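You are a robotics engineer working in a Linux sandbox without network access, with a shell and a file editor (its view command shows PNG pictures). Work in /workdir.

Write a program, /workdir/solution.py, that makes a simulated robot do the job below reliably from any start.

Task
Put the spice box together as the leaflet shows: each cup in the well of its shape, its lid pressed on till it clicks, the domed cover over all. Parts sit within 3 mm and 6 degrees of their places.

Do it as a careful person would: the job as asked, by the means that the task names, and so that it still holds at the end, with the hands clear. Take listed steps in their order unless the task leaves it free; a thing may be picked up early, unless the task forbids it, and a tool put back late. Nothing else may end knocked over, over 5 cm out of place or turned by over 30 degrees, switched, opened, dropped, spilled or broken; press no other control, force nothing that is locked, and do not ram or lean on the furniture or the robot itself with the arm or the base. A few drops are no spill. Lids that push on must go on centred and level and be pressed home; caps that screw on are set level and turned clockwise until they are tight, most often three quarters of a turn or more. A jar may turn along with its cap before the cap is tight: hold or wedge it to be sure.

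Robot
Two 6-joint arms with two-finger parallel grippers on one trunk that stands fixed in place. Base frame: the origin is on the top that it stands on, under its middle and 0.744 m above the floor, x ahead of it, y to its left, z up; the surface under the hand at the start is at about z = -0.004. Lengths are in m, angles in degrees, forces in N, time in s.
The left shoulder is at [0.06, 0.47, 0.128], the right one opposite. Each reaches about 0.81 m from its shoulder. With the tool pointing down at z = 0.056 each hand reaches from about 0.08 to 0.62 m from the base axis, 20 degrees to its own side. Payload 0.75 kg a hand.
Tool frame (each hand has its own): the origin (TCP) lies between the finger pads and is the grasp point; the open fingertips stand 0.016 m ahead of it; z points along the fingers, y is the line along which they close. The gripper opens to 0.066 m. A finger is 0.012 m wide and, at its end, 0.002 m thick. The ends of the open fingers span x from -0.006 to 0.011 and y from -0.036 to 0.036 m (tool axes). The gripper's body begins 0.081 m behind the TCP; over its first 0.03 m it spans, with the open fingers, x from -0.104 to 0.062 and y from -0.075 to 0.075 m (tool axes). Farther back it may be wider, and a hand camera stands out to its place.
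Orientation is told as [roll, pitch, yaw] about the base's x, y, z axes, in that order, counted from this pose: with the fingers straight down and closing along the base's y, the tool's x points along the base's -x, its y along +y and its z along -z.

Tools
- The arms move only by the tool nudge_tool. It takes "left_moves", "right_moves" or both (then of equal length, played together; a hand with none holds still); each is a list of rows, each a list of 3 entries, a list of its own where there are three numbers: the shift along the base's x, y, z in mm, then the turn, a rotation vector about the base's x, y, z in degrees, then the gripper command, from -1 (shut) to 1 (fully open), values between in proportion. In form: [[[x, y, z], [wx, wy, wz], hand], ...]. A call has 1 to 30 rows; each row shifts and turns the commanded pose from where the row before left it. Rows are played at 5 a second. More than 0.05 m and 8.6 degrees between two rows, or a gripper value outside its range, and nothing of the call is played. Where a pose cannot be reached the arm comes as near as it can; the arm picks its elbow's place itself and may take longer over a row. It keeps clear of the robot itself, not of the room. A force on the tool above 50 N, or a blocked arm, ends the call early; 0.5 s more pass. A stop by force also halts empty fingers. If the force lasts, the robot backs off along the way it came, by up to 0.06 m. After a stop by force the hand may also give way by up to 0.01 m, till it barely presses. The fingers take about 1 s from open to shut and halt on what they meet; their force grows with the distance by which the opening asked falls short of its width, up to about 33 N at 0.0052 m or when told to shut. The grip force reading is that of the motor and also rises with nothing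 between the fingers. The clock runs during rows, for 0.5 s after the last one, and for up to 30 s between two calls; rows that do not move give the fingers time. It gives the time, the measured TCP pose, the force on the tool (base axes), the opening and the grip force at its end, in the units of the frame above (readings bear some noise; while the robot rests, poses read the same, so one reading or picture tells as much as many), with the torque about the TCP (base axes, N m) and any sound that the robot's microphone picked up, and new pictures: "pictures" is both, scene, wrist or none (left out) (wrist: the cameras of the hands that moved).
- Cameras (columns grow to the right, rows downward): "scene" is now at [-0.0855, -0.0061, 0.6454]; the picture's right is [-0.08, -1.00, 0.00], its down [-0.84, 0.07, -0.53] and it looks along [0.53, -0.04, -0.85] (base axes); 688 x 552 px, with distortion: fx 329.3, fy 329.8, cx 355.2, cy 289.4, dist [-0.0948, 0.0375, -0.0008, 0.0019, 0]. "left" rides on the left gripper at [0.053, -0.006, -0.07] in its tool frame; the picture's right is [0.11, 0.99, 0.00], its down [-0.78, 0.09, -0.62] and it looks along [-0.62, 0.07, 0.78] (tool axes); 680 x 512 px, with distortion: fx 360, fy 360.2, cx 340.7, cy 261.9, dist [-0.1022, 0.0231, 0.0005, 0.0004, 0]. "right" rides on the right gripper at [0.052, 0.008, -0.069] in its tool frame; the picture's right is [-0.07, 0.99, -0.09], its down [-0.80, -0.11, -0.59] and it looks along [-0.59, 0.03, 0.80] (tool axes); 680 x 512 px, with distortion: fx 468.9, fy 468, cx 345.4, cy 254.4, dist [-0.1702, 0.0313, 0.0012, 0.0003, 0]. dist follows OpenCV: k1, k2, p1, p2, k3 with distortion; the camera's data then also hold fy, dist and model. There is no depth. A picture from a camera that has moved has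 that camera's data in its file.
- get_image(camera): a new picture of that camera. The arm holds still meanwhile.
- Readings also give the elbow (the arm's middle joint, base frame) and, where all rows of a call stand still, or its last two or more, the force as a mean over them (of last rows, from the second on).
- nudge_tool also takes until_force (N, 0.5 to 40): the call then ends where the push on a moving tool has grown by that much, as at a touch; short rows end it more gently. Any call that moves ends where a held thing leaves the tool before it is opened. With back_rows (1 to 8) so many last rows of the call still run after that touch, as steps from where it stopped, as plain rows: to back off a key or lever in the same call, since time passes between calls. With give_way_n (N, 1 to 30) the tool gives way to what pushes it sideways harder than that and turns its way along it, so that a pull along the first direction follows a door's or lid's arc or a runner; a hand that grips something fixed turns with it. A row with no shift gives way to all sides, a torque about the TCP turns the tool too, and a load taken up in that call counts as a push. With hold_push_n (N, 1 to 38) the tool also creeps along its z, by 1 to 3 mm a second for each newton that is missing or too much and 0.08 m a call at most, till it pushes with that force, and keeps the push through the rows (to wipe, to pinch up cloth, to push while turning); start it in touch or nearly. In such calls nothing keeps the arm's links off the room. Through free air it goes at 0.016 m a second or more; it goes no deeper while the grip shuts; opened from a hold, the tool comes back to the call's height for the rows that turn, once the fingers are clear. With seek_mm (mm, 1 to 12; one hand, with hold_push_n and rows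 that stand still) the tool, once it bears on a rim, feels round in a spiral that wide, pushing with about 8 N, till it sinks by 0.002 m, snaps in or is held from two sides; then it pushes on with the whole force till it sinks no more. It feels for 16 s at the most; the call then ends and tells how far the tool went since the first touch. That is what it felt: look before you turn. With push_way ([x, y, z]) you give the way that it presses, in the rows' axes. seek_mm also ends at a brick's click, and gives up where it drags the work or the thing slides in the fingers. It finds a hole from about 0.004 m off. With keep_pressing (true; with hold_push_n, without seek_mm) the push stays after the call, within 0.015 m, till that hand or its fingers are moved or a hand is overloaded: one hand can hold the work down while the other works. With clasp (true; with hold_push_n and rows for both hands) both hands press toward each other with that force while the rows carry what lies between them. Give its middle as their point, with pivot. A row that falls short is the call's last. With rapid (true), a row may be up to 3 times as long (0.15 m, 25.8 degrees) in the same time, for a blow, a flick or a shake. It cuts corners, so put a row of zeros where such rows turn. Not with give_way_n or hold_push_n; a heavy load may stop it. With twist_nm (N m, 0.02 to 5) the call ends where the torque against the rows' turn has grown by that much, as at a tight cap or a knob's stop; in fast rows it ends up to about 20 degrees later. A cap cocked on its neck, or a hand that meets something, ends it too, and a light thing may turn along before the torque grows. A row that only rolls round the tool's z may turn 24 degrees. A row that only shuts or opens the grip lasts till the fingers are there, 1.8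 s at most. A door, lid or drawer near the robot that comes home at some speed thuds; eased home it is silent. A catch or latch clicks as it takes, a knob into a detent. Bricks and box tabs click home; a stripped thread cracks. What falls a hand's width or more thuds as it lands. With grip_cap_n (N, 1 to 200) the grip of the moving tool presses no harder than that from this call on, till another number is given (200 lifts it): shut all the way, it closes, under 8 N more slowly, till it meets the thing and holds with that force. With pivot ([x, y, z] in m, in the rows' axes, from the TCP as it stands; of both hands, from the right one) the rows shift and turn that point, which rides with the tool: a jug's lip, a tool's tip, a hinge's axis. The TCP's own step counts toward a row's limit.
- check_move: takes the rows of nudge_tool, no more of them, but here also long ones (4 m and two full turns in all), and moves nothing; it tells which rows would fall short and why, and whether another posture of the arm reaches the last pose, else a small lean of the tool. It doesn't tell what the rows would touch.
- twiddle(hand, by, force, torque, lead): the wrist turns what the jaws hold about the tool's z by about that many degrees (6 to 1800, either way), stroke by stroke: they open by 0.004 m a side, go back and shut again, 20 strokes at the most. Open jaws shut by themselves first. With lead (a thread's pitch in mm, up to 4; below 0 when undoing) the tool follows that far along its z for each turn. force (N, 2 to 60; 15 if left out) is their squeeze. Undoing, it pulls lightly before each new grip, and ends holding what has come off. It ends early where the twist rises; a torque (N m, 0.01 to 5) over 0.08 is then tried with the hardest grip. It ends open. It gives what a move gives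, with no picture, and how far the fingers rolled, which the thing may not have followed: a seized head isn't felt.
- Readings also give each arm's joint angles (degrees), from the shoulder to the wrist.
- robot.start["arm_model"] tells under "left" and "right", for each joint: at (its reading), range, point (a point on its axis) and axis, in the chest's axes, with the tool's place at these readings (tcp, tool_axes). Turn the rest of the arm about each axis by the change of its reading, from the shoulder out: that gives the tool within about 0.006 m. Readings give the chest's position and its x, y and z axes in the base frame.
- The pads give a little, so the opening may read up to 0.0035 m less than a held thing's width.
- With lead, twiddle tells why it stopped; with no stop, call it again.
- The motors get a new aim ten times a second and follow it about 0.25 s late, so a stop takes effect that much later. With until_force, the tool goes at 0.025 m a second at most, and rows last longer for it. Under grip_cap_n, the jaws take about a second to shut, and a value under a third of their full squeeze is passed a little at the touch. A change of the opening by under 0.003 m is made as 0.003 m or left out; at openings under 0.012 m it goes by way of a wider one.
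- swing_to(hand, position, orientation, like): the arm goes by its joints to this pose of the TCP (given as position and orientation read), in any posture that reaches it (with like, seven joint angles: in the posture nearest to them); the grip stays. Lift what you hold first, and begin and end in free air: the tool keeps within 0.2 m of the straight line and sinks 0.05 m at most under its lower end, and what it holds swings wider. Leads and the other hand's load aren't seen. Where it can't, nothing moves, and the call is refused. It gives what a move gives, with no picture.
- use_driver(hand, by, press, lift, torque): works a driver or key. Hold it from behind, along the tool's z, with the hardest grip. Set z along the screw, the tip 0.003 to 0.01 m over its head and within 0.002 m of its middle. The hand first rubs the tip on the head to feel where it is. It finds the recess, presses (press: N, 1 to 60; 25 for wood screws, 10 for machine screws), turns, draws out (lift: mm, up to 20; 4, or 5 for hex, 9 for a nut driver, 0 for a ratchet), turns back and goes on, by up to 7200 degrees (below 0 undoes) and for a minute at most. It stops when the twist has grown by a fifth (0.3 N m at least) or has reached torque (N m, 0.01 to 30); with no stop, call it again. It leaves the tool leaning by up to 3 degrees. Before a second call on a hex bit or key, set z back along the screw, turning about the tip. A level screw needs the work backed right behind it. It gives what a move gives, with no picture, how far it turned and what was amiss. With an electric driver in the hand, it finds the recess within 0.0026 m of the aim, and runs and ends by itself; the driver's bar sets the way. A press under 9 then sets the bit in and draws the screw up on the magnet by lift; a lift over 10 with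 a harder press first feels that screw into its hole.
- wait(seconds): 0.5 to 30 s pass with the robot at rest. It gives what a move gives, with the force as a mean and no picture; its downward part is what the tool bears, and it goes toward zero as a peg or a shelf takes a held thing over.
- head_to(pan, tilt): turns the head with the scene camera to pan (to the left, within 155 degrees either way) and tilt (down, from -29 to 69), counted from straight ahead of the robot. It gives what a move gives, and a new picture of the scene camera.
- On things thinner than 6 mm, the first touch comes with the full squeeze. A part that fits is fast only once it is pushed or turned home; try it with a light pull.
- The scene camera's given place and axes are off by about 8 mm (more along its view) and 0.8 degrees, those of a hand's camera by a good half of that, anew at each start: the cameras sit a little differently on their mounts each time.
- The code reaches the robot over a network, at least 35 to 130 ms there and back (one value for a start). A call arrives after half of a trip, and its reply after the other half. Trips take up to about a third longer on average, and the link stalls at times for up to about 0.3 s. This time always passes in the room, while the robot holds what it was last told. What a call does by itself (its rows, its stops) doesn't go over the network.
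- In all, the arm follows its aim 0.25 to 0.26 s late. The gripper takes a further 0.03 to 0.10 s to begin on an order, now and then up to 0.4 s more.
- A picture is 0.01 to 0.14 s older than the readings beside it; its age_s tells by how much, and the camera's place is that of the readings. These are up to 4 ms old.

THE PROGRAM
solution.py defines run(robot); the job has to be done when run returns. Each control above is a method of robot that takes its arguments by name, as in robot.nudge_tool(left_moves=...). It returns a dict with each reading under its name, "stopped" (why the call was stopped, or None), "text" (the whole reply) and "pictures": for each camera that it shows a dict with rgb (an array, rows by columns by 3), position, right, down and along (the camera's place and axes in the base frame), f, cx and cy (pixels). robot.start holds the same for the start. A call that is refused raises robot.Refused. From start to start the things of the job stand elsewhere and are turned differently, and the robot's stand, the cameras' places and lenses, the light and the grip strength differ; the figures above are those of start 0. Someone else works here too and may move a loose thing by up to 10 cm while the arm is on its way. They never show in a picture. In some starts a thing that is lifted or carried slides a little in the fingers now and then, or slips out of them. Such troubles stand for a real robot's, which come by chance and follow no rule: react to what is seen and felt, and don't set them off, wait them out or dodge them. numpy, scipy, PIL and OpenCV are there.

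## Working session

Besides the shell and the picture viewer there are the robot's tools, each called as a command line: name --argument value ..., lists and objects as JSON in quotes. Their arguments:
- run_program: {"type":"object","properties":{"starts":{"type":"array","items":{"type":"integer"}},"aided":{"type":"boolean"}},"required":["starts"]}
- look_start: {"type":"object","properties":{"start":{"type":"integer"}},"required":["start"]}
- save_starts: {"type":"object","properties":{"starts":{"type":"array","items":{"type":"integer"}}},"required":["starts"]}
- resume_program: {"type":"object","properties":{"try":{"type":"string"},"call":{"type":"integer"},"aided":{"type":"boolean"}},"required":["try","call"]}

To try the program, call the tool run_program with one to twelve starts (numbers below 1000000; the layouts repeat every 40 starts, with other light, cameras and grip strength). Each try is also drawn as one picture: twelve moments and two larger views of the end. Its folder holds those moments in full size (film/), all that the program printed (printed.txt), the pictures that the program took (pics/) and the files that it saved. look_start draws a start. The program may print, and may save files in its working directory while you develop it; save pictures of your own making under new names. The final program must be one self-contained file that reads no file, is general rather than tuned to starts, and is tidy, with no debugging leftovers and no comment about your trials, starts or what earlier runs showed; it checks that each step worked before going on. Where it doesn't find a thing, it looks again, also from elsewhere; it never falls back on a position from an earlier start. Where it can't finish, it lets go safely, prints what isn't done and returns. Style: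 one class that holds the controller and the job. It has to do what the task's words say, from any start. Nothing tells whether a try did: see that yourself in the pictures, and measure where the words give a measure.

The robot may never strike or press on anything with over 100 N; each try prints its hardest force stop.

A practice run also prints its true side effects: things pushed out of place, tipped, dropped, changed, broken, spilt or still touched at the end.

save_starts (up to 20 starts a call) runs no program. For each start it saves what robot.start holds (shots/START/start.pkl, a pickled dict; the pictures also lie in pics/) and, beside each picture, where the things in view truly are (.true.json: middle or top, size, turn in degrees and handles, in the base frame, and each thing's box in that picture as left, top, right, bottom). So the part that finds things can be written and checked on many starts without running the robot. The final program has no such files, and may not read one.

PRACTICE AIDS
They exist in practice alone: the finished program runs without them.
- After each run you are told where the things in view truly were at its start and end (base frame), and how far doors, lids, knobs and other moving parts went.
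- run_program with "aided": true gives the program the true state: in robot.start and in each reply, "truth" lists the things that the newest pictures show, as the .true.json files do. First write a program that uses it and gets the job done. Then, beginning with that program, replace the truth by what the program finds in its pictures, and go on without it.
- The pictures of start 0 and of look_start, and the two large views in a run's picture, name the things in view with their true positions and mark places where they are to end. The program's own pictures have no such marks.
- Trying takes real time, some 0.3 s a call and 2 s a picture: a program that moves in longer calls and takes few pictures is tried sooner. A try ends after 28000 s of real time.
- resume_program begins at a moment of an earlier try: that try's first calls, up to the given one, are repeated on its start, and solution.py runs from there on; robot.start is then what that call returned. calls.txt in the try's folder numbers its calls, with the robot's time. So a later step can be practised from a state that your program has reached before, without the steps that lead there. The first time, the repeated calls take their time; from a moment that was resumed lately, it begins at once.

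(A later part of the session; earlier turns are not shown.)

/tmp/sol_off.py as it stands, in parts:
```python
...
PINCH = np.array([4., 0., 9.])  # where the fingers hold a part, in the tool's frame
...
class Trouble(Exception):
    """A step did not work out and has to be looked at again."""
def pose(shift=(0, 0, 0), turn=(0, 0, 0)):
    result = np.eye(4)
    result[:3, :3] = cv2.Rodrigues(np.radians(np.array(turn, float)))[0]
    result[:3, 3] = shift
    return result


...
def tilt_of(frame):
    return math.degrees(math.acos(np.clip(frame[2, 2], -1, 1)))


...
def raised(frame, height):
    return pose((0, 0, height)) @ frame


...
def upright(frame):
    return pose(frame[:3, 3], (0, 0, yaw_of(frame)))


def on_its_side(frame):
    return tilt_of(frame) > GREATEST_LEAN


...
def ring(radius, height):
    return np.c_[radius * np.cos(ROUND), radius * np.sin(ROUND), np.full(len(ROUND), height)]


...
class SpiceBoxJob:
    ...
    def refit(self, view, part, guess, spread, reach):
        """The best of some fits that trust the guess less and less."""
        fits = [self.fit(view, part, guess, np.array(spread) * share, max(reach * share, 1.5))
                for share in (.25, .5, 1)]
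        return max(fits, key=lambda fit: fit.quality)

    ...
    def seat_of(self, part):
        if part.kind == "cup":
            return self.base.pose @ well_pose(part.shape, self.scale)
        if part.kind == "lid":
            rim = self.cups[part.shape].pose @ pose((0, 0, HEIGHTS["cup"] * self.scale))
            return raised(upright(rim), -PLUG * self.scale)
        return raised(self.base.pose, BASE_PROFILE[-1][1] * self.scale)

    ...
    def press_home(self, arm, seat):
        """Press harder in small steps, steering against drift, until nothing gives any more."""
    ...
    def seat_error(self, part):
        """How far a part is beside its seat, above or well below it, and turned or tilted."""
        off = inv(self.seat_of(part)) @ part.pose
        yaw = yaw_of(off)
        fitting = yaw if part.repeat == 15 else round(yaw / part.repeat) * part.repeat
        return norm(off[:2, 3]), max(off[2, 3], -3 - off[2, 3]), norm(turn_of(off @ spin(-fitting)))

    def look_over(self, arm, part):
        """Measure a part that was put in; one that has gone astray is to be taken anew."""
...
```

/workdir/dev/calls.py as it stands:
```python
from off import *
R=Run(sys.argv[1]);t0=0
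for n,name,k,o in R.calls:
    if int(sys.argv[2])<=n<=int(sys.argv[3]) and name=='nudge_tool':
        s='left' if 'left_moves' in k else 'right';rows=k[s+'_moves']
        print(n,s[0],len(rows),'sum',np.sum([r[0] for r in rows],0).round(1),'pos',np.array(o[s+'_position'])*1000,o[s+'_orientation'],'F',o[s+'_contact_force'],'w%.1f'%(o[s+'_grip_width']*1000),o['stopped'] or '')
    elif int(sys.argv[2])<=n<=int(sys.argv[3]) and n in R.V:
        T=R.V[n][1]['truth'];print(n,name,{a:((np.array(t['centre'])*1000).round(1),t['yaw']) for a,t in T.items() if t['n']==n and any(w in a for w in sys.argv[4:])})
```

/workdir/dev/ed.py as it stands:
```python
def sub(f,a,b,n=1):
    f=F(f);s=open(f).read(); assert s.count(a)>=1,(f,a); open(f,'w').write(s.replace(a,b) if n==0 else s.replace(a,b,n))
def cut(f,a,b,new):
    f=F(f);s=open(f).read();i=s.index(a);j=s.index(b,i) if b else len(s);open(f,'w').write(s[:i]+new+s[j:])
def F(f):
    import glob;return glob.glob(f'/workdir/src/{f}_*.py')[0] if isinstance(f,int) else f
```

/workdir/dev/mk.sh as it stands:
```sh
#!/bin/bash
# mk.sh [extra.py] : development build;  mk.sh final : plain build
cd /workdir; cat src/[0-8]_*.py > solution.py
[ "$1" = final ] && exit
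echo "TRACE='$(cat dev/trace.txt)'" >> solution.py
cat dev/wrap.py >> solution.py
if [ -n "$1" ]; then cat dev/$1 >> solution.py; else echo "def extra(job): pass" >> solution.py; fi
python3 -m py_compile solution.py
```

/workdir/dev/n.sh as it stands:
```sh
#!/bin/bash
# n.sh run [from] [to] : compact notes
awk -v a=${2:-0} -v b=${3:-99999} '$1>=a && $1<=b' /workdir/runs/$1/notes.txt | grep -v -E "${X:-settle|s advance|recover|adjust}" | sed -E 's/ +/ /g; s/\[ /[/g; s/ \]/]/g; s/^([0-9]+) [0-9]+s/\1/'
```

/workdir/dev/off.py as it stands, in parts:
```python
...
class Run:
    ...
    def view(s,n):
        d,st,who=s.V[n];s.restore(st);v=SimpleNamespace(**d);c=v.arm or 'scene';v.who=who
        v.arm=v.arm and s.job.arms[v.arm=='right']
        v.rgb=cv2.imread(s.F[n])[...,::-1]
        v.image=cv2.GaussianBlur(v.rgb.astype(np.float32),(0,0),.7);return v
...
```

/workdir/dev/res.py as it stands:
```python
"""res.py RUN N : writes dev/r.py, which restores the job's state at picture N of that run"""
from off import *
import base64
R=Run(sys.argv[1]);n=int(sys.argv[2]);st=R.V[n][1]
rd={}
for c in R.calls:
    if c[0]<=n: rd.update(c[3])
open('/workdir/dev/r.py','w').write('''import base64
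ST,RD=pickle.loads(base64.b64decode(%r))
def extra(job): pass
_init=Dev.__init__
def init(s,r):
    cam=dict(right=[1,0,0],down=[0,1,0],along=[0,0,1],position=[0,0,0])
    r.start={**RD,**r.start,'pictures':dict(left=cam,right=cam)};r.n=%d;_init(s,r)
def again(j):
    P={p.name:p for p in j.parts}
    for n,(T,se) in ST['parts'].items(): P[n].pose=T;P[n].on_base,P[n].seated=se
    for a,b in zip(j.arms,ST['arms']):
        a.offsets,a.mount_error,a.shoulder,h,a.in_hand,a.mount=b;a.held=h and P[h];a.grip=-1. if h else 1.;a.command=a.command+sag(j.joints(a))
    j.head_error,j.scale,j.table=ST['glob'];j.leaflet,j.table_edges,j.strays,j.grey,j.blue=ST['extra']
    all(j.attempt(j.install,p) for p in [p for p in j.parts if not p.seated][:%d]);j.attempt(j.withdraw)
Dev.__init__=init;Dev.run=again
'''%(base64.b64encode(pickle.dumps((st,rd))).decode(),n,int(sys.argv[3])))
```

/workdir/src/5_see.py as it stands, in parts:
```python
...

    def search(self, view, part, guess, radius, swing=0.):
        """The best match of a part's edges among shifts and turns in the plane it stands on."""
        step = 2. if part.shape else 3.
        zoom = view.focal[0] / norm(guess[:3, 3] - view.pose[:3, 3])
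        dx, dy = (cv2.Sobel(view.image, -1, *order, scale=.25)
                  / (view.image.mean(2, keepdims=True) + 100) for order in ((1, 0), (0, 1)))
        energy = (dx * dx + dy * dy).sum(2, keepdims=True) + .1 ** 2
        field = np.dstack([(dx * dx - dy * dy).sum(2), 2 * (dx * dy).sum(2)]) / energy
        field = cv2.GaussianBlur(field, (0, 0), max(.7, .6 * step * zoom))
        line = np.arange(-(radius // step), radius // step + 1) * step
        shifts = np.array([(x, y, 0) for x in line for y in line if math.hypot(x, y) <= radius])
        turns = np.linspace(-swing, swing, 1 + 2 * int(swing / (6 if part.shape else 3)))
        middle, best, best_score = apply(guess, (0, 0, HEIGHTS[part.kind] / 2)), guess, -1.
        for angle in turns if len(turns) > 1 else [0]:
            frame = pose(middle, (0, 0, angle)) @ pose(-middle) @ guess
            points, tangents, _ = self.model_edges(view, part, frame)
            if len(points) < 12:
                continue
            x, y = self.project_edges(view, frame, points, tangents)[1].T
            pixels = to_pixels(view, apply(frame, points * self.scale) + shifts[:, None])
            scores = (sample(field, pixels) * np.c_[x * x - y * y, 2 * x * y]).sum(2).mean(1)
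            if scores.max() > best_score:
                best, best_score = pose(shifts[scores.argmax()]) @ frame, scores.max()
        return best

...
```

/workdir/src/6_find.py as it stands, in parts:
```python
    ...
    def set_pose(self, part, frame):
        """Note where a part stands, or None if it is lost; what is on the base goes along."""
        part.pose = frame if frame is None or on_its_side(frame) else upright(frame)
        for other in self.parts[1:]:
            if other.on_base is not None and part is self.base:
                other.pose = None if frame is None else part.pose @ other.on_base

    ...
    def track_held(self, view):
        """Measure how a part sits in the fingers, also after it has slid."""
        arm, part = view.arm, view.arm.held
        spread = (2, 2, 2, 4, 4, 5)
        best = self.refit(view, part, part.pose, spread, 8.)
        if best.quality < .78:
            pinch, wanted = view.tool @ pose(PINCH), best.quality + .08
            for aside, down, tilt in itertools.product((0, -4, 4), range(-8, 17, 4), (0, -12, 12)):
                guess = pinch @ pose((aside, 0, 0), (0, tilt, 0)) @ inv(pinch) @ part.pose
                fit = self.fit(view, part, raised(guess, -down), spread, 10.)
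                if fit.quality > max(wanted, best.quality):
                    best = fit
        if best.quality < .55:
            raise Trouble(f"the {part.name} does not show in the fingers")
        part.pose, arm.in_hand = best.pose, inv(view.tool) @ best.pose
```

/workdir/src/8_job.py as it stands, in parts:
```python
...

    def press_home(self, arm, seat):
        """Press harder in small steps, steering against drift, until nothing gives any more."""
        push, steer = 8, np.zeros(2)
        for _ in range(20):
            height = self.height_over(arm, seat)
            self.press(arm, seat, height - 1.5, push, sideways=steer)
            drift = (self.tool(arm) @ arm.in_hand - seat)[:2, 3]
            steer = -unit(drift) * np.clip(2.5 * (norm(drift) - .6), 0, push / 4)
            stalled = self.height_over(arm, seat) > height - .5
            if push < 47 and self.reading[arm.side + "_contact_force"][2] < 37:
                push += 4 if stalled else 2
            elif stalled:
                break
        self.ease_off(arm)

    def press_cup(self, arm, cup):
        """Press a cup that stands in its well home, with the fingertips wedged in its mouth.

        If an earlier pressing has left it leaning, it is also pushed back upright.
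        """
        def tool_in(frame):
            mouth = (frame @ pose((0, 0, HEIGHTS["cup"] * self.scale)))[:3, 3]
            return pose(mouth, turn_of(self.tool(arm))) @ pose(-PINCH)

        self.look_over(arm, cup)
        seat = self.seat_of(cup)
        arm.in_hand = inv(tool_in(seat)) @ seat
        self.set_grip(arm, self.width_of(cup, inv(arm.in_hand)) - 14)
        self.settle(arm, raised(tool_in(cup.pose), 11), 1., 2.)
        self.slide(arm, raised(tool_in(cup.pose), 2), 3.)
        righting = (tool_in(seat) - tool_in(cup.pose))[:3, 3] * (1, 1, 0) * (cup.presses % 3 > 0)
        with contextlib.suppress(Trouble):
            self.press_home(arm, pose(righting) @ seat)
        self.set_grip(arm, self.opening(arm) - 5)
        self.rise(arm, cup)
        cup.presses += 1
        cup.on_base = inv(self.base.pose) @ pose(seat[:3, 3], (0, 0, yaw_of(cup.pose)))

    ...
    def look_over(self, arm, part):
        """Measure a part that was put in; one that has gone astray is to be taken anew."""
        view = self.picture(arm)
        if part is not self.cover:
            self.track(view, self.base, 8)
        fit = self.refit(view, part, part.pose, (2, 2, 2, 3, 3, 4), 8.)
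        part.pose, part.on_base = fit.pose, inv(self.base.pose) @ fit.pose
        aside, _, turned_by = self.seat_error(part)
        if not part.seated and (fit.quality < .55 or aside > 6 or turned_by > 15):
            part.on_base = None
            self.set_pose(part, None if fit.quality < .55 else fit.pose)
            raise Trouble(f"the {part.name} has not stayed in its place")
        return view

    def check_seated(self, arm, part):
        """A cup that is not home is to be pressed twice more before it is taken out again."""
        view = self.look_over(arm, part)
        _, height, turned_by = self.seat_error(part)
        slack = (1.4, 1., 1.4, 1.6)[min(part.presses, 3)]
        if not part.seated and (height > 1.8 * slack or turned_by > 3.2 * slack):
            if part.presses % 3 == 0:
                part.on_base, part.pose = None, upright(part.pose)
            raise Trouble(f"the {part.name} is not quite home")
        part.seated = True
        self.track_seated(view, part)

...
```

```bash
cd /workdir/dev; rm -rf /tmp/src_031; cp -r ../src /tmp/src_031; cat > /tmp/e.py <<'E'
import sys;sys.path.insert(0,'/workdir/dev')
from ed import *
sub(5,'''    def search(self''','''    def refit_among(self, view, part, spread, guesses):
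        """A part's fit at its pose or, if that is poor, a clearly better one from other guesses."""
        best = self.refit(view, part, part.pose, spread, 8.)
        wanted = best.quality + .08
        for guess in guesses if best.quality < .78 else []:
            fit = self.fit(view, part, guess, spread, 10.)
            if fit.quality > max(wanted, best.quality):
                best = fit
        return best

    def search(self''')
cut(6,'''        spread = (2, 2, 2, 4, 4, 5)
''','''        if best.quality < .55:
            raise Trouble(f"the {part.name} does not show''','''        pinch = view.tool @ pose(PINCH)
        slid = [raised(pinch @ pose((aside, 0, 0), (0, tilt, 0)) @ inv(pinch) @ part.pose, -down)
                for aside in (0, -4, 4) for down in range(-8, 17, 4) for tilt in (0, -12, 12)]
        best = self.refit_among(view, part, (2, 2, 2, 4, 4, 5), slid)
''')
sub(6,'frame is None or on_its_side(frame) else','frame is None or tilt_of(frame) > 5 else')
sub(8,'''        fit = self.refit(view, part, part.pose, (2, 2, 2, 3, 3, 4), 8.)
''','''        leaning = [raised(part.pose, lean / 3) @ pose(turn=axis) for lean in (10, 18, 26)
                   for axis in ring(lean, 0)[::4] if part.kind == "cup"]
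        fit = self.refit_among(view, part, (2, 2, 2, 3, 3, 4), leaning)
''')
sub(8,'''                part.on_base, part.pose = None, upright(part.pose)
''','''                part.on_base = None
''')
sub(8,'''    def press_home(self, arm, seat):
        """Press harder in small steps, steering against drift, until nothing gives any more."""''','''    def press_home(self, arm, seat, limit):
        """Press harder in small steps up to a limit in N, steering against drift."""''')
sub(8,'if push < 47 and','if push < limit and')
cut(8,'''        self.look_over(arm, cup)
        seat = self.seat_of(cup)''','''        arm.in_hand = inv(tool_in''','''        self.look_over(arm, cup)
        seat, (_, height, turned_by) = self.seat_of(cup), self.seat_error(cup)
        if height < 1 and turned_by < 3:
            return
        limit = 47 if cup.presses else min(18 + 4 * height, 47)
''')
sub(8,'pose(righting) @ seat)','pose(righting) @ seat, limit)')
E
python3 /tmp/e.py; awk 'length>100' ../src/*.py; python3 res.py 031_start25 222 1; ./mk.sh r.py
```

```text
(no output)
```

resume_program --try "031_start25" --call 222

```text
start 25: the program ran to its end; ended at 342 s after 53 calls; force stops 1, the hardest at 50 N; side effects: none; picture: runs/032_start25/film.png
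truly, at the start (base frame, m): spice box base middle [0.168, -0.055, -0.001], turned -102.0 degrees; round spice cup middle [0.218, 0.306, 0.009], turned -98.0 degrees; square spice cup middle [0.418, 0.003, 0.009], turned 100.0 degrees; hexagonal spice cup middle [0.479, 0.174, 0.009], turned -107.0 degrees; oval spice cup middle [0.246, 0.22, 0.009], turned 158.0 degrees; domed cover middle [0.228, -0.307, 0.041], turned -94.0 degrees; round copper lid middle [0.287, 0.334, 0.001], turned -170.0 degrees; square copper lid middle [0.187, -0.505, 0.001], turned 150.0 degrees; hexagonal copper lid middle [0.38, -0.2, 0.001], turned -85.0 degrees; oval copper lid middle [0.078, -0.254, 0.001], turned 50.0 degrees; leaflet middle [0.559, -0.167, 0.116], turned -99.0 degrees
truly, at the end (base frame, m): spice box base middle [0.168, -0.054, -0.001], turned -102.0 degrees; round spice cup middle [0.207, -0.028, 0.013], turned -165.0 degrees; square spice cup middle [0.194, -0.092, 0.013], turned 78.0 degrees; hexagonal spice cup middle [0.479, 0.174, 0.009], turned -107.0 degrees; oval spice cup middle [0.246, 0.22, 0.009], turned 158.0 degrees; domed cover middle [0.228, -0.307, 0.041], turned -94.0 degrees; round copper lid middle [0.287, 0.334, 0.001], turned -170.0 degrees; square copper lid middle [0.187, -0.505, 0.001], turned 150.0 degrees; hexagonal copper lid middle [0.38, -0.2, 0.001], turned -85.0 degrees; oval copper lid middle [0.078, -0.254, 0.001], turned 50.0 degrees
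Trouble: the round cup has not stayed in its place
```

```bash
cd /workdir/dev; X=settle ./n.sh 032_start25 222 300 | cut -c1-150; python3 calls.py 032_start25 238 250 | cut -c1-150
```

```text
222 advance round cup
227 PLAN round cup left e0.3 lean-0 final [202.4 -27.5] [202.7 -28.3] 1.3s
229 press_cup left round cup
230 track base q0.84/202 [-0.3 1.2 -0.1] [0.1 0.1 0.4] z0.3
230 seat look_over q0.27 [2.2 8. 22.5]
230 !! press_cup the round cup has not stayed in its place
230 !! advance the round cup has not stayed in its place
230 recover
232 advance round cup
237 PLAN round cup left e0.1 lean-0 final [203.4 -28.7] [202.2 -26.8] 1.1s
241 track round cup q0.94/131 [-0. -0.3 -0.2] [0. -0. 0.] z13.2
243 track round cup q0.94/134 [0.2 0. -0.1] [0. 0. 0.] z13.2
248 held 3 q0.95/120 [-0.3 0.3 -0.1] [0.4 -0.1 0.1] pinch [4.3 0.2 8.7] w39.4
252 held 3 q0.93/144 [0.3 -0.7 0.] [-0.5 0. 0.] pinch [3.8 0.4 8.6] w39.4
252 track base q0.78/107 [0.2 -0.2 0.1] [-0. 0. 0.1] z0.4
254 held 3 q0.90/140 [-0.3 0.5 -0.7] [0.3 0. 0.] pinch [4.2 0.2 9.4] w39.4
254 track base q0.87/152 [-0.2 0.3 -0.3] [0. 0. -0.1] z0.0
257 press 6.0 0 [-0.8 0.5 5.] F [1.3 -4.2 5.]
258 press 11 [-0.4 0.6 -0.3] F [2.3 -5.8 13.]
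260 held 3 q0.89/110 [0. 0.1 0.7] [0.1 -0.3 -0.] pinch [4.3 0.1 8.6] w39.4
260 seat put_in q0.89 [0.8 0.4 0.4]
264 advance round cup
269 PLAN round cup left e0.2 lean-0 final [201.9 -26.] [202.2 -26.7] 1.0s
271 press_cup left round cup
272 track base q0.81/198 [-0.1 -0.2 0.3] [0.1 0. 0.1] z0.3
272 seat look_over q0.95 [0.7 -0.3 0.4]
272 seat press_cup q0.95 [0.7 -0.3 0.4]
273 track base q0.81/201 [0. 0. 0.1] [0.1 0.1 -0.] z0.4
273 seat look_over q0.94 [0.6 -0.5 0.3]
273 seat check_seated q0.94 [0.6 -0.5 0.3]
273 sits round cup q0.95/130 [-0. 0.1 -0.2] [0.1 -0. -0.]
275 real 49
238 l 8 sum [-19.1  25.1 -73.2] pos [188.4  -2.4  73.7] [6.7, -21.7, -72.4] F [1.3, -1.5, 3.7] w66.0 
239 get_image {}
240 l 3 sum [0. 0. 0.] pos [188.   -2.2  72.3] [6.6, -21.8, -72.4] F [0.9, -3.3, 3.5] w54.9 
241 get_image {}
242 l 6 sum [ 12.4 -19.3 -10.7] pos [195.4 -17.9  56.5] [6.2, -21.6, -72.2] F [-3.0, 11.1, 0.7] w54.9 
243 get_image {}
244 l 6 sum [  6.   -8.  -23.1] pos [200.3 -25.   33.5] [6.3, -21.5, -72.1] F [-3.0, 10.0, 1.2] w54.9 
245 l 2 sum [ 0.3 -2.2 13.6] pos [201.6 -25.9  34.8] [6.6, -21.8, -72.3] F [-1.0, -0.3, -5.7] w54.9 
246 l 2 sum [-2.2  4.5 -4.8] pos [199.8 -26.2  35.1] [6.0, -21.7, -72.0] F [0.7, -8.7, -4.3] w54.9 
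247 l 3 sum [0. 0. 0.] pos [200.  -26.2  35.3] [6.1, -21.8, -72.2] F [1.1, -9.7, 0.1] w39.4 
248 get_image {}
249 l 5 sum [ 0.2 -3.3 29.7] pos [199.5 -25.9  59.2] [6.0, -21.4, -72.1] F [-1.0, 0.9, -6.8] w39.4 
250 l 10 sum [ 5.6 -2.3 -4. ] pos [205.9 -34.6  72.4] [0.0, -0.3, -85.7] F [0.5, -2.8, 3.5] w39.4 
```

```bash
cd /workdir/dev; ./mk.sh; cat sum.py | head -40
```

```text
"""sum.py NNN : one block per try"""
import sys,glob,re,pickle,numpy as np
for d in sorted(glob.glob(f'/workdir/runs/{sys.argv[1]}_start*'),key=lambda d:int(d.split('start')[-1])):
    L=[re.sub(r' +',' ',l.strip()).replace('[ ','[').replace(' ]',']') for l in open(d+'/notes.txt')]
    C=pickle.load(open(d+'/log.pkl','rb'))[2]
    F=max(np.linalg.norm(c[3].get(s+'_contact_force',0)) for c in C for s in('left','right'))
    print('==',d.split('/')[-1],L[-1],'Fmax %.0f'%F,'checks',sum('CHECK' in l for l in L),'short',sum('out of reach' in l for l in L),'circles',sum(bool(re.search(r'press 6.0 [1-9]',l)) for l in L),'relays',sum('RELAY' in l for l in L))
    print('  seat',' '.join(re.sub(r'.*q0\.\d+ ','',l) for l in L if 'seat check_seated' in l))
    print('  snap',[L[i+1].split()[3] for i,l in enumerate(L) if 'snap' in l],'minq',{k:min(float(m[1]) for l in L if (m:=re.search(k+r'.* q([\d.]+)/',l))) for k in('held','track base')})
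    for l in L:
        if '!! advance' in l or '!! survey' in l or ('TEXT' in l and not re.search('snap|out of reach|stopped',l)): print('  ',l[:120])
        m=re.search(r'(held \d+|track base) q\S+ \[([^]]*)\] \[([^]]*)\]',l)
        if m and (np.linalg.norm(np.array(m[2].split(),float))>3.5 or np.linalg.norm(np.array(m[3].split(),float))>5): print('    ',l[:100])
```

run_program --starts '[170,171,172,173,174,175,176,177,178,179,160,161]'

```text
start 170: the program ran to its end; ended at 766 s after 597 calls; force stops 0; side effects: none; picture: runs/033_start170/film.png
truly, at the start (base frame, m): spice box base middle [0.353, 0.017, 0.008], turned -51.0 degrees; round spice cup middle [0.166, 0.06, 0.017], turned -176.0 degrees; square spice cup middle [0.37, 0.215, 0.017], turned 38.0 degrees; hexagonal spice cup middle [-0.003, 0.208, 0.017], turned 27.0 degrees; oval spice cup middle [0.018, 0.107, 0.017], turned 27.0 degrees; domed cover middle [0.419, -0.319, 0.05], turned -139.0 degrees; round copper lid middle [0.158, -0.096, 0.01], turned -98.0 degrees; square copper lid middle [0.179, 0.287, 0.01], turned -90.0 degrees; hexagonal copper lid middle [0.123, -0.183, 0.01], turned 106.0 degrees; oval copper lid middle [0.431, -0.187, 0.01], turned 54.0 degrees; leaflet middle [0.576, 0.126, 0.135], turned -83.0 degrees
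truly, at the end (base frame, m): spice box base middle [0.353, 0.017, 0.008], turned -51.0 degrees; round spice cup middle [0.358, 0.065, 0.022], turned -167.0 degrees; square spice cup middle [0.401, 0.012, 0.022], turned 39.0 degrees; hexagonal spice cup middle [0.306, 0.023, 0.022], turned 68.0 degrees; oval spice cup middle [0.348, -0.03, 0.022], turned 173.0 degrees; domed cover middle [0.352, 0.017, 0.059], turned -100.0 degrees; round copper lid middle [0.358, 0.065, 0.047], turned -106.0 degrees; square copper lid middle [0.401, 0.012, 0.047], turned -52.0 degrees; oval copper lid middle [0.348, -0.03, 0.047], turned 174.0 degrees
Trouble: the square cup is not where it was
Trouble: the square cup is not quite home
The spice box is put together.

start 171: the program ran to its end; ended at 713 s after 553 calls; force stops 0; side effects: none; picture: runs/033_start171/film.png
truly, at the start (base frame, m): spice box base middle [0.371, -0.091, 0.0], turned 169.0 degrees; round spice cup middle [0.42, 0.07, 0.009], turned -45.0 degrees; square spice cup middle [0.383, 0.18, 0.009], turned -102.0 degrees; hexagonal spice cup middle [0.16, 0.149, 0.009], turned -44.0 degrees; oval spice cup middle [0.224, 0.274, 0.009], turned 145.0 degrees; domed cover middle [0.332, -0.371, 0.041], turned -175.0 degrees; round copper lid middle [0.157, -0.152, 0.002], turned -155.0 degrees; square copper lid middle [0.005, -0.223, 0.002], turned 14.0 degrees; hexagonal copper lid middle [0.118, -0.228, 0.002], turned -136.0 degrees; oval copper lid middle [0.174, 0.024, 0.002], turned 123.0 degrees; leaflet middle [0.605, -0.139, 0.126], turned -94.0 degrees
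truly, at the end (base frame, m): spice box base middle [0.371, -0.091, 0.0], turned 169.0 degrees; round spice cup middle [0.396, -0.129, 0.014], turned 5.0 degrees; square spice cup middle [0.333, -0.117, 0.014], turned -101.0 degrees; oval spice cup middle [0.345, -0.053, 0.014], turned -146.0 degrees; domed cover middle [0.37, -0.091, 0.049], turned -141.0 degrees
The spice box is put together.

start 172: the program ran to its end; ended at 754 s after 567 calls; force stops 0; side effects: none; picture: runs/033_start172/film.png
truly, at the start (base frame, m): spice box base middle [0.298, 0.051, 0.006], turned -83.0 degrees; round spice cup middle [0.146, 0.258, 0.015], turned 134.0 degrees; square spice cup middle [0.448, 0.435, 0.015], turned -82.0 degrees; hexagonal spice cup middle [0.384, 0.225, 0.015], turned -9.0 degrees; oval spice cup middle [0.472, 0.156, 0.015], turned 99.0 degrees; domed cover middle [0.451, -0.231, 0.047], turned 161.0 degrees; round copper lid middle [0.097, -0.228, 0.008], turned 140.0 degrees; square copper lid middle [0.108, 0.034, 0.008], turned 139.0 degrees; hexagonal copper lid middle [0.433, 0.285, 0.008], turned -95.0 degrees; oval copper lid middle [0.396, -0.058, 0.008], turned -109.0 degrees; leaflet middle [0.64, 0.098, 0.121], turned -85.0 degrees
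truly, at the end (base frame, m): spice box base middle [0.299, 0.051, 0.006], turned -83.0 degrees; round spice cup middle [0.327, 0.087, 0.02], turned 156.0 degrees; hexagonal spice cup middle [0.263, 0.078, 0.02], turned -82.0 degrees; oval spice cup middle [0.271, 0.015, 0.02], turned 142.0 degrees; domed cover middle [0.299, 0.05, 0.055], turned -176.0 degrees; round copper lid middle [0.327, 0.087, 0.043], turned 11.0 degrees; hexagonal copper lid middle [0.263, 0.078, 0.043], turned 157.0 degrees; oval copper lid middle [0.271, 0.015, 0.043], turned 145.0 degrees
Trouble: the hexagonal cup does not go in
Trouble: the hexagonal lid is not where it was
The spice box is put together.

start 173: the program ran to its end; ended at 720 s after 568 calls; force stops 0; side effects: none; picture: runs/033_start173/film.png
truly, at the start (base frame, m): spice box base middle [0.438, 0.017, 0.004], turned -3.0 degrees; round spice cup middle [0.43, 0.135, 0.013], turned 45.0 degrees; square spice cup middle [0.384, 0.23, 0.013], turned -97.0 degrees; hexagonal spice cup middle [0.413, 0.367, 0.013], turned 86.0 degrees; oval spice cup middle [0.342, 0.431, 0.013], turned 122.0 degrees; domed cover middle [0.365, -0.189, 0.044], turned 167.0 degrees; round copper lid middle [0.267, 0.042, 0.006], turned 23.0 degrees; square copper lid middle [0.292, -0.013, 0.006], turned -95.0 degrees; hexagonal copper lid middle [0.178, -0.35, 0.006], turned -35.0 degrees; oval copper lid middle [0.189, 0.189, 0.006], turned 76.0 degrees; leaflet middle [0.639, 0.01, 0.13], turned -94.0 degrees
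truly, at the end (base frame, m): spice box base middle [0.435, 0.017, 0.004], turned -5.0 degrees; round spice cup middle [0.406, 0.051, 0.018], turned 41.0 degrees; square spice cup middle [0.469, 0.045, 0.018], turned -95.0 degrees; hexagonal spice cup middle [0.401, -0.011, 0.018], turned 55.0 degrees; domed cover middle [0.434, 0.016, 0.052], turned -168.0 degrees; round copper lid middle [0.406, 0.051, 0.04], turned 36.0 degrees; square copper lid middle [0.469, 0.045, 0.04], turned -95.0 degrees; oval copper lid middle [0.463, -0.017, 0.04], turned -139.0 degrees
The spice box is put together.

start 174: the program ran to its end; ended at 836 s after 630 calls; force stops 0; side effects: none; picture: runs/033_start174/film.png
truly, at the start (base frame, m): spice box base middle [0.433, -0.06, 0.007], turned -81.0 degrees; round spice cup middle [0.222, -0.064, 0.016], turned -87.0 degrees; square spice cup middle [0.246, 0.183, 0.016], turned 153.0 degrees; hexagonal spice cup middle [0.503, 0.112, 0.016], turned -60.0 degrees; oval spice cup middle [0.22, 0.35, 0.016], turned 132.0 degrees; domed cover middle [0.478, -0.332, 0.048], turned 37.0 degrees; round copper lid middle [0.177, -0.238, 0.009], turned 78.0 degrees; square copper lid middle [0.239, -0.317, 0.009], turned -140.0 degrees; hexagonal copper lid middle [0.274, -0.406, 0.009], turned 136.0 degrees; oval copper lid middle [0.387, 0.146, 0.009], turned 105.0 degrees; leaflet middle [0.665, 0.135, 0.121], turned -83.0 degrees
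truly, at the end (base frame, m): spice box base middle [0.433, -0.06, 0.007], turned -81.0 degrees; round spice cup middle [0.46, -0.023, 0.021], turned -122.0 degrees; square spice cup middle [0.47, -0.088, 0.021], turned -171.0 degrees; hexagonal spice cup middle [0.395, -0.032, 0.021], turned -141.0 degrees; oval spice cup middle [0.405, -0.098, 0.021], turned -37.0 degrees; domed cover middle [0.432, -0.061, 0.057], turned 61.0 degrees; round copper lid middle [0.46, -0.023, 0.045], turned 73.0 degrees; oval copper lid middle [0.405, -0.098, 0.045], turned 143.0 degrees
The spice box is put together.

start 175: the program ran to its end; ended at 739 s after 539 calls; force stops 0; side effects: none; picture: runs/033_start175/film.png
truly, at the start (base frame, m): spice box base middle [0.316, -0.023, 0.007], turned 115.0 degrees; round spice cup middle [0.239, 0.118, 0.016], turned 155.0 degrees; square spice cup middle [0.441, -0.095, 0.016], turned 99.0 degrees; hexagonal spice cup middle [0.385, 0.189, 0.016], turned -13.0 degrees; oval spice cup middle [0.302, 0.154, 0.016], turned -175.0 degrees; domed cover middle [0.394, -0.296, 0.047], turned -82.0 degrees; round copper lid middle [0.14, 0.066, 0.009], turned -69.0 degrees; square copper lid middle [0.145, 0.183, 0.009], turned -84.0 degrees; hexagonal copper lid middle [0.147, -0.127, 0.009], turned 47.0 degrees; oval copper lid middle [0.287, -0.183, 0.009], turned -57.0 degrees; leaflet middle [0.608, 0.02, 0.142], turned -79.0 degrees
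truly, at the end (base frame, m): spice box base middle [0.314, -0.025, 0.007], turned 114.0 degrees; round spice cup middle [0.298, -0.067, 0.021], turned 164.0 degrees; hexagonal spice cup middle [0.356, -0.041, 0.021], turned -6.0 degrees; oval spice cup middle [0.33, 0.017, 0.021], turned 159.0 degrees; domed cover middle [0.314, -0.026, 0.056], turned -57.0 degrees; round copper lid middle [0.298, -0.067, 0.044], turned -56.0 degrees; square copper lid middle [0.272, -0.009, 0.044], turned -67.0 degrees; hexagonal copper lid middle [0.356, -0.041, 0.044], turned 54.0 degrees; oval copper lid middle [0.33, 0.018, 0.044], turned -23.0 degrees
The spice box is put together.

start 176: the program ran to its end; ended at 737 s after 576 calls; force stops 0; side effects: none; picture: runs/033_start176/film.png
truly, at the start (base frame, m): spice box base middle [0.284, -0.016, 0.004], turned 56.0 degrees; round spice cup middle [0.414, -0.193, 0.013], turned 45.0 degrees; square spice cup middle [0.077, 0.297, 0.013], turned -11.0 degrees; hexagonal spice cup middle [0.235, -0.163, 0.013], turned -144.0 degrees; oval spice cup middle [0.109, 0.201, 0.013], turned -65.0 degrees; domed cover middle [0.419, -0.445, 0.045], turned 137.0 degrees; round copper lid middle [0.261, 0.244, 0.006], turned -119.0 degrees; square copper lid middle [0.124, -0.235, 0.006], turned -169.0 degrees; hexagonal copper lid middle [0.278, -0.484, 0.006], turned 120.0 degrees; oval copper lid middle [0.41, -0.252, 0.006], turned 13.0 degrees; leaflet middle [0.554, -0.019, 0.127], turned -83.0 degrees
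truly, at the end (base frame, m): spice box base middle [0.284, -0.016, 0.004], turned 56.0 degrees; round spice cup middle [0.237, -0.026, 0.018], turned 11.0 degrees; square spice cup middle [0.275, 0.03, 0.018], turned 56.0 degrees; hexagonal spice cup middle [0.292, -0.063, 0.018], turned -124.0 degrees; oval spice cup middle [0.329, -0.008, 0.018], turned -79.0 degrees; domed cover middle [0.283, -0.016, 0.054], turned -167.0 degrees; round copper lid middle [0.237, -0.025, 0.042], turned -141.0 degrees; square copper lid middle [0.275, 0.03, 0.042], turned 144.0 degrees; hexagonal copper lid middle [0.292, -0.063, 0.042], turned 176.0 degrees; oval copper lid middle [0.329, -0.008, 0.042], turned -80.0 degrees
Trouble: the oval lid is not where it was
The spice box is put together.

start 177: the program ran to its end; ended at 811 s after 628 calls; force stops 0; side effects: none; picture: runs/033_start177/film.png
truly, at the start (base frame, m): spice box base middle [0.344, -0.058, 0.004], turned 36.0 degrees; round spice cup middle [0.213, 0.129, 0.013], turned -91.0 degrees; square spice cup middle [0.509, 0.04, 0.013], turned -137.0 degrees; hexagonal spice cup middle [0.29, 0.138, 0.013], turned 162.0 degrees; oval spice cup middle [0.251, 0.362, 0.013], turned 112.0 degrees; domed cover middle [0.486, -0.287, 0.043], turned -5.0 degrees; round copper lid middle [0.084, -0.22, 0.005], turned 108.0 degrees; square copper lid middle [0.19, -0.132, 0.005], turned -130.0 degrees; hexagonal copper lid middle [0.324, -0.467, 0.005], turned 9.0 degrees; oval copper lid middle [0.43, 0.171, 0.005], turned -153.0 degrees; leaflet middle [0.671, -0.007, 0.121], turned -78.0 degrees
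truly, at the end (base frame, m): spice box base middle [0.345, -0.058, 0.004], turned 36.0 degrees; round spice cup middle [0.3, -0.051, 0.017], turned -114.0 degrees; square spice cup middle [0.351, -0.013, 0.017], turned -144.0 degrees; hexagonal spice cup middle [0.338, -0.102, 0.017], turned -144.0 degrees; oval spice cup middle [0.388, -0.064, 0.017], turned 81.0 degrees; domed cover middle [0.344, -0.058, 0.051], turned 31.0 degrees; round copper lid middle [0.3, -0.051, 0.04], turned 83.0 degrees; square copper lid middle [0.351, -0.013, 0.04], turned -144.0 degrees; oval copper lid middle [0.388, -0.064, 0.04], turned -98.0 degrees
Trouble: the cover is not where it was
The spice box is put together.

start 178: the program ran to its end; ended at 689 s after 546 calls; force stops 0; side effects: none; picture: runs/033_start178/film.png
truly, at the start (base frame, m): spice box base middle [0.361, -0.008, 0.001], turned -69.0 degrees; round spice cup middle [0.402, 0.268, 0.01], turned 100.0 degrees; square spice cup middle [0.338, 0.203, 0.01], turned 102.0 degrees; hexagonal spice cup middle [0.484, 0.012, 0.01], turned 129.0 degrees; oval spice cup middle [0.396, 0.152, 0.01], turned -78.0 degrees; domed cover middle [0.412, -0.271, 0.042], turned -176.0 degrees; round copper lid middle [0.13, -0.231, 0.003], turned 11.0 degrees; square copper lid middle [0.145, -0.117, 0.003], turned -89.0 degrees; hexagonal copper lid middle [0.262, 0.15, 0.003], turned 16.0 degrees; oval copper lid middle [0.159, 0.038, 0.003], turned 178.0 degrees; leaflet middle [0.637, -0.077, 0.127], turned -96.0 degrees
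truly, at the end (base frame, m): spice box base middle [0.362, -0.008, 0.001], turned -69.0 degrees; round spice cup middle [0.38, 0.034, 0.015], turned 76.0 degrees; square spice cup middle [0.403, -0.026, 0.015], turned 111.0 degrees; hexagonal spice cup middle [0.32, 0.011, 0.015], turned 171.0 degrees; oval spice cup middle [0.343, -0.049, 0.015], turned -24.0 degrees; domed cover middle [0.361, -0.008, 0.05], turned -141.0 degrees; round copper lid middle [0.38, 0.034, 0.038], turned 5.0 degrees; square copper lid middle [0.403, -0.026, 0.038], turned -159.0 degrees; hexagonal copper lid middle [0.32, 0.011, 0.038], turned -9.0 degrees; oval copper lid middle [0.343, -0.049, 0.038], turned 154.0 degrees
Trouble: the oval cup is not where it was
The spice box is put together.

start 179: the program ran to its end; ended at 677 s after 522 calls; force stops 0; side effects: none; picture: runs/033_start179/film.png
truly, at the start (base frame, m): spice box base middle [0.299, 0.002, 0.003], turned -117.0 degrees; round spice cup middle [0.456, -0.109, 0.012], turned 179.0 degrees; square spice cup middle [0.277, 0.17, 0.012], turned -113.0 degrees; hexagonal spice cup middle [0.455, 0.073, 0.012], turned 24.0 degrees; oval spice cup middle [0.5, 0.147, 0.012], turned 1.0 degrees; domed cover middle [0.366, -0.275, 0.045], turned 18.0 degrees; round copper lid middle [0.195, -0.287, 0.005], turned 129.0 degrees; square copper lid middle [0.228, -0.469, 0.005], turned -136.0 degrees; hexagonal copper lid middle [0.316, 0.364, 0.005], turned -8.0 degrees; oval copper lid middle [0.175, 0.071, 0.005], turned 120.0 degrees; leaflet middle [0.613, -0.113, 0.121], turned -100.0 degrees
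truly, at the end (base frame, m): spice box base middle [0.299, 0.003, 0.003], turned -118.0 degrees; round spice cup middle [0.344, 0.017, 0.017], turned -134.0 degrees; square spice cup middle [0.312, -0.041, 0.017], turned 151.0 degrees; hexagonal spice cup middle [0.284, 0.049, 0.017], turned 62.0 degrees; oval spice cup middle [0.253, -0.01, 0.017], turned 105.0 degrees; domed cover middle [0.298, 0.003, 0.053], turned 34.0 degrees; round copper lid middle [0.344, 0.017, 0.041], turned 56.0 degrees; square copper lid middle [0.312, -0.041, 0.041], turned -119.0 degrees; hexagonal copper lid middle [0.284, 0.049, 0.041], turned -57.0 degrees; oval copper lid middle [0.253, -0.01, 0.041], turned 106.0 degrees
The spice box is put together.

start 160: the program ran to its end; ended at 767 s after 599 calls; force stops 0; side effects: none; picture: runs/033_start160/film.png
truly, at the start (base frame, m): spice box base middle [0.155, -0.007, 0.003], turned 12.0 degrees; round spice cup middle [0.219, 0.346, 0.012], turned -72.0 degrees; square spice cup middle [0.09, 0.151, 0.012], turned 101.0 degrees; hexagonal spice cup middle [0.314, 0.013, 0.012], turned 30.0 degrees; oval spice cup middle [0.294, 0.22, 0.012], turned -147.0 degrees; domed cover middle [0.272, -0.248, 0.043], turned -70.0 degrees; round copper lid middle [0.17, 0.233, 0.005], turned 120.0 degrees; square copper lid middle [0.152, -0.274, 0.005], turned 27.0 degrees; hexagonal copper lid middle [0.305, -0.045, 0.005], turned 57.0 degrees; oval copper lid middle [0.051, -0.289, 0.005], turned 82.0 degrees; leaflet middle [0.508, 0.073, 0.126], turned -91.0 degrees
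truly, at the end (base frame, m): spice box base middle [0.153, -0.005, 0.003], turned 12.0 degrees; round spice cup middle [0.116, 0.02, 0.017], turned -30.0 degrees; square spice cup middle [0.178, 0.032, 0.017], turned 12.0 degrees; hexagonal spice cup middle [0.128, -0.042, 0.017], turned 12.0 degrees; oval spice cup middle [0.19, -0.029, 0.017], turned 56.0 degrees; domed cover middle [0.153, -0.005, 0.051], turned -29.0 degrees; round copper lid middle [0.116, 0.02, 0.04], turned 101.0 degrees; square copper lid middle [0.178, 0.032, 0.04], turned 103.0 degrees; oval copper lid middle [0.19, -0.03, 0.04], turned 55.0 degrees
Trouble: the round cup is not quite home
Trouble: the oval cup is not where it was
The spice box is put together.

start 161: the program ran to its end; ended at 682 s after 517 calls; force stops 0; side effects: none; picture: runs/033_start161/film.png
truly, at the start (base frame, m): spice box base middle [0.331, -0.061, 0.002], turned -82.0 degrees; round spice cup middle [0.442, -0.034, 0.011], turned 119.0 degrees; square spice cup middle [0.195, 0.066, 0.011], turned -110.0 degrees; hexagonal spice cup middle [0.474, 0.017, 0.011], turned 148.0 degrees; oval spice cup middle [0.385, 0.142, 0.011], turned 175.0 degrees; domed cover middle [0.334, -0.351, 0.042], turned 45.0 degrees; round copper lid middle [0.134, -0.328, 0.004], turned 97.0 degrees; square copper lid middle [0.357, 0.293, 0.004], turned -139.0 degrees; hexagonal copper lid middle [0.282, -0.193, 0.004], turned 69.0 degrees; oval copper lid middle [0.161, -0.228, 0.004], turned -7.0 degrees; leaflet middle [0.603, -0.193, 0.127], turned -103.0 degrees
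truly, at the end (base frame, m): spice box base middle [0.329, -0.062, 0.002], turned -82.0 degrees; round spice cup middle [0.357, -0.026, 0.016], turned 127.0 degrees; square spice cup middle [0.365, -0.089, 0.016], turned -172.0 degrees; hexagonal spice cup middle [0.292, -0.035, 0.016], turned 98.0 degrees; oval spice cup middle [0.302, -0.099, 0.016], turned -36.0 degrees; domed cover middle [0.329, -0.063, 0.051], turned 84.0 degrees; round copper lid middle [0.357, -0.026, 0.039], turned 33.0 degrees; square copper lid middle [0.365, -0.089, 0.039], turned 98.0 degrees; hexagonal copper lid middle [0.292, -0.035, 0.039], turned 98.0 degrees; oval copper lid middle [0.302, -0.099, 0.039], turned -38.0 degrees
The spice box is put together.
```

```bash
cd /workdir/dev; python3 sum.py 033 | cut -c1-190
```

```text
== 033_start160 599 767s real 746 Fmax 41 checks 0 short 0 circles 1 relays 0
  seat [0.1 0.6 1.1] [0.4 1.1 6.9] [0.8 -1. 1.] [0.5 1. 1.7] [0.7 -1.2 1.1] [0.5 -0.7 0.8] [0.5 0.3 1.1] [0.1 -0.1 1.3] [0.6 0.1 1.6] [0.3 0.1 0.4]
  snap ['17', '17', '10', '17'] minq {'held': 0.76, 'track base': 0.72}
     199 268s held 3 q0.81/105 [-1.8 1.6 0.3] [3.9 5.7 0.] pinch [5.1 0.1 11.1] w38.2
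   228 306s !! advance the round cup is not quite home
   270 358s !! advance the oval cup is not where it was
== 033_start161 517 682s real 689 Fmax 30 checks 0 short 0 circles 4 relays 0
  seat [0.6 0.9 0.8] [0.5 0.7 0.7] [0.5 0.7 0.6] [0.5 0.5 0.4] [0.2 0.2 0.3] [0.2 0.2 0.2] [0.7 0.1 3.1] [0.3 0.3 0.5] [1. 0. 0.3]
  snap ['17', '17', '10', '17'] minq {'held': 0.76, 'track base': 0.8}
== 033_start170 597 766s real 779 Fmax 43 checks 0 short 0 circles 4 relays 0
  seat [0.6 1.8 4.4] [0.4 0.1 0.2] [0.4 -0.8 1.6] [0.3 0.2 0.8] [0.5 -0.3 0.3] [0.4 -0.4 0.5] [0.7 0.3 0.2] [0.3 0. 0.7] [0.1 -0.2 0.1] [1.5 0. 0.7]
  snap ['29', '24', '24', '29'] minq {'held': 0.75, 'track base': 0.74}
   105 146s !! advance the square cup is not where it was
   178 233s !! advance the square cup is not quite home
     294 383s held 66 q0.92/139 [-0.4 -0.2 -2.7] [-0.4 0. 5.4] pinch [4.1 0.4 11.1] w31.7
== 033_start171 553 713s real 735 Fmax 39 checks 0 short 0 circles 2 relays 1
  seat [0.4 0. 1.] [0.4 -0.5 0.4] [0.4 1. 0.7] [0.3 -0.2 0.5] [0.4 -0. 1.] [0.5 -0.8 0.8] [0. 0.5 0.5] [0.1 -0.3 0.9] [1. -0.5 0.7]
  snap ['24', '17', '24', '29'] minq {'held': 0.79, 'track base': 0.82}
== 033_start172 567 754s real 778 Fmax 40 checks 0 short 0 circles 6 relays 0
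  seat [0.6 0.7 0.7] [0.1 0.1 0.2] [0.1 0.8 0.6] [0.2 0.9 1.5] [0.1 0.3 0.9] [0.1 -0.2 0.3] [0.3 -0.2 3.2] [0.5 -0.5 0.8] [0.4 -1.1 0.3]
  snap ['17', '17', '17', '10'] minq {'held': 0.82, 'track base': 0.81}
   319 411s !! advance the hexagonal cup does not go in
     335 428s held 3 q0.91/92 [-0.8 2.1 0.8] [5.2 1.7 0.2] pinch [3.9 -0.3 8.5] w35.7
   482 635s !! advance the hexagonal lid is not where it was
== 033_start173 568 720s real 758 Fmax 39 checks 0 short 0 circles 4 relays 1
  seat [1. -0.4 0.4] [0.7 0.7 3.1] [1.3 0.6 2.1] [1. 0.4 1.5] [0.4 -0.4 0.5] [0.9 -0. 0.2] [0.6 -0.1 0.6] [1.8 -1. 0.9] [1.3 -0.1 0.3]
  snap ['17', '17', '24', '17'] minq {'held': 0.82, 'track base': 0.72}
== 033_start174 630 836s real 799 Fmax 46 checks 0 short 0 circles 2 relays 3
  seat [0.8 0.1 0.6] [0.4 0.2 0.5] [0.5 0.3 0.9] [0.6 0.3 0.9] [0.7 1.8 0.7] [0.4 -0.2 0.3] [0.6 0. 0.7] [2. -0.3 0.6] [0.7 -0.1 0.1]
  snap ['6.0', '17', '17', '10'] minq {'held': 0.78, 'track base': 0.82}
== 033_start175 539 739s real 703 Fmax 47 checks 0 short 0 circles 0 relays 0
  seat [0.6 0.6 0.8] [0.6 1.6 2.4] [0.9 0.4 1.4] [0.9 -0.2 0.9] [0.3 -0.3 1.] [0.6 -0.8 0.6] [0.3 0.2 0.3] [0.7 -0.6 0.6] [2.4 0. 1.]
  snap ['24', '29', '29', '24'] minq {'held': 0.74, 'track base': 0.78}
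== 033_start176 576 737s real 730 Fmax 44 checks 0 short 0 circles 3 relays 0
  seat [0.7 -0. 0.6] [0.7 1. 1.5] [0.1 -0.1 1.3] [0.3 -1.1 0.7] [0.8 -0.2 0.7] [2. -1. 0.6] [0.6 -1.1 2.1] [1. -1.1 0.9] [0.6 0.2 0.8]
  snap ['40', '33', '33', '29'] minq {'held': 0.78, 'track base': 0.71}
   456 582s !! advance the oval lid is not where it was
== 033_start177 628 811s real 819 Fmax 39 checks 0 short 0 circles 4 relays 2
  seat [0.4 0.4 1.] [0.3 0.4 0.2] [0.5 0.1 0.4] [1.1 0.9 0.8] [0.2 0.6 0.7] [0.1 -0.3 0.3] [0.3 -0.3 0.8] [0.7 -1.2 1.5] [0.4 0.3 0.3]
  snap ['29', '24', '37', '29'] minq {'held': 0.81, 'track base': 0.78}
   43 66s !! survey the cover is not where it was
== 033_start178 546 689s real 667 Fmax 37 checks 0 short 0 circles 0 relays 0
  seat [0.8 0.8 0.8] [0.4 -0.1 0.1] [0.4 0.5 0.4] [0.4 0.8 0.5] [0.1 0.3 0.2] [0.1 0.1 0.1] [0.1 0.2 2.3] [0.9 -1.2 1.2] [1.5 -1.1 0.9]
  snap ['10', '10', '24', '17'] minq {'held': 0.81, 'track base': 0.86}
   241 312s !! advance the oval cup is not where it was
== 033_start179 522 677s real 687 Fmax 36 checks 2 short 0 circles 1 relays 0
  seat [1. 0. 1.3] [0.5 -0.1 1.4] [0.8 0.6 0.8] [0.8 0.1 0.4] [0.4 -0.2 0.5] [0.2 0.1 0.2] [0.3 0.1 0.6] [0.7 -0.8 1.9] [0.3 -0. 0.1]
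  snap ['24', '29', '29', '24'] minq {'held': 0.8, 'track base': 0.81}
```

```bash
cd /workdir/dev; ./n.sh 033_start172 300 340 | cut -c1-130
```

```text
302 held 3 q0.97/131 [-0. 0.3 -0.5] [-0.1 0. 0.2] pinch [4.2 -0.3 9.7] w35.7
306 held 3 q0.90/121 [0.6 -0.1 0.3] [0. -0.3 -0.1] pinch [3.8 -0.2 9.4] w35.7
306 track base q0.90/226 [0. -0.1 -0.4] [0. -0. 0.] z0.1
309 held 3 q0.89/120 [-0.1 0.3 -0.2] [-0.2 0.2 -0.1] pinch [3.9 0.1 9.6] w35.7
309 track base q0.88/225 [-0.1 0.4 -0.2] [0. 0. 0.] z-0.1
313 press 6.0 0 [-1. 0.8 10.8] F [2.4 -2.8 9.8]
314 press 6.0 1.4 [-0.7 0.9 10.5] F [5.5 -11.4 2.7]
315 press 6.0 2.4 [-0.5 0.9 10.1] F [6.2 -9.5 0.7]
316 press 6.0 3.4 [-0.4 0.9 10.1] F [6.4 -11.8 -0.2]
317 press 11 [-0.3 0.7 9.8] F [-1.1 2.6 11.2]
319 held 3 q0.85/93 [-0.8 0.4 0.5] [1.9 2.4 0.] pinch [3.6 -0.2 9.2] w35.7
319 seat put_in q0.84 [1.5 10.4 2.9]
319 !! advance the hexagonal cup does not go in
324 PLAN hexagonal cup left e0.3 lean3 final [256.8 80.9] [258.5 79.4] 0.3s
327 held 3 q0.97/127 [0.2 0.8 0.1] [0.5 -0. 0.2] pinch [4.2 0. 9.] w35.7
327 track base q0.87/257 [-0.2 0. 0.5] [-0. 0. 0.] z0.3
329 held 3 q0.98/128 [-0.2 -0.2 -0.2] [0.1 0.1 -0.1] pinch [3.9 -0.2 9.2] w35.7
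329 track base q0.87/258 [-0.3 -0.1 -0.1] [-0.1 0.1 -0.1] z0.2
332 press 6.0 0 [-0.1 -0.8 9.3] F [2.9 -2.2 11.2]
333 press 11 [0.3 -1.5 4.] F [3.2 -6. 10.3]
335 held 3 q0.91/92 [-0.8 2.1 0.8] [5.2 1.7 0.2] pinch [3.9 -0.3 8.5] w35.7
335 seat put_in q0.91 [0.8 4.5 5.2]
```

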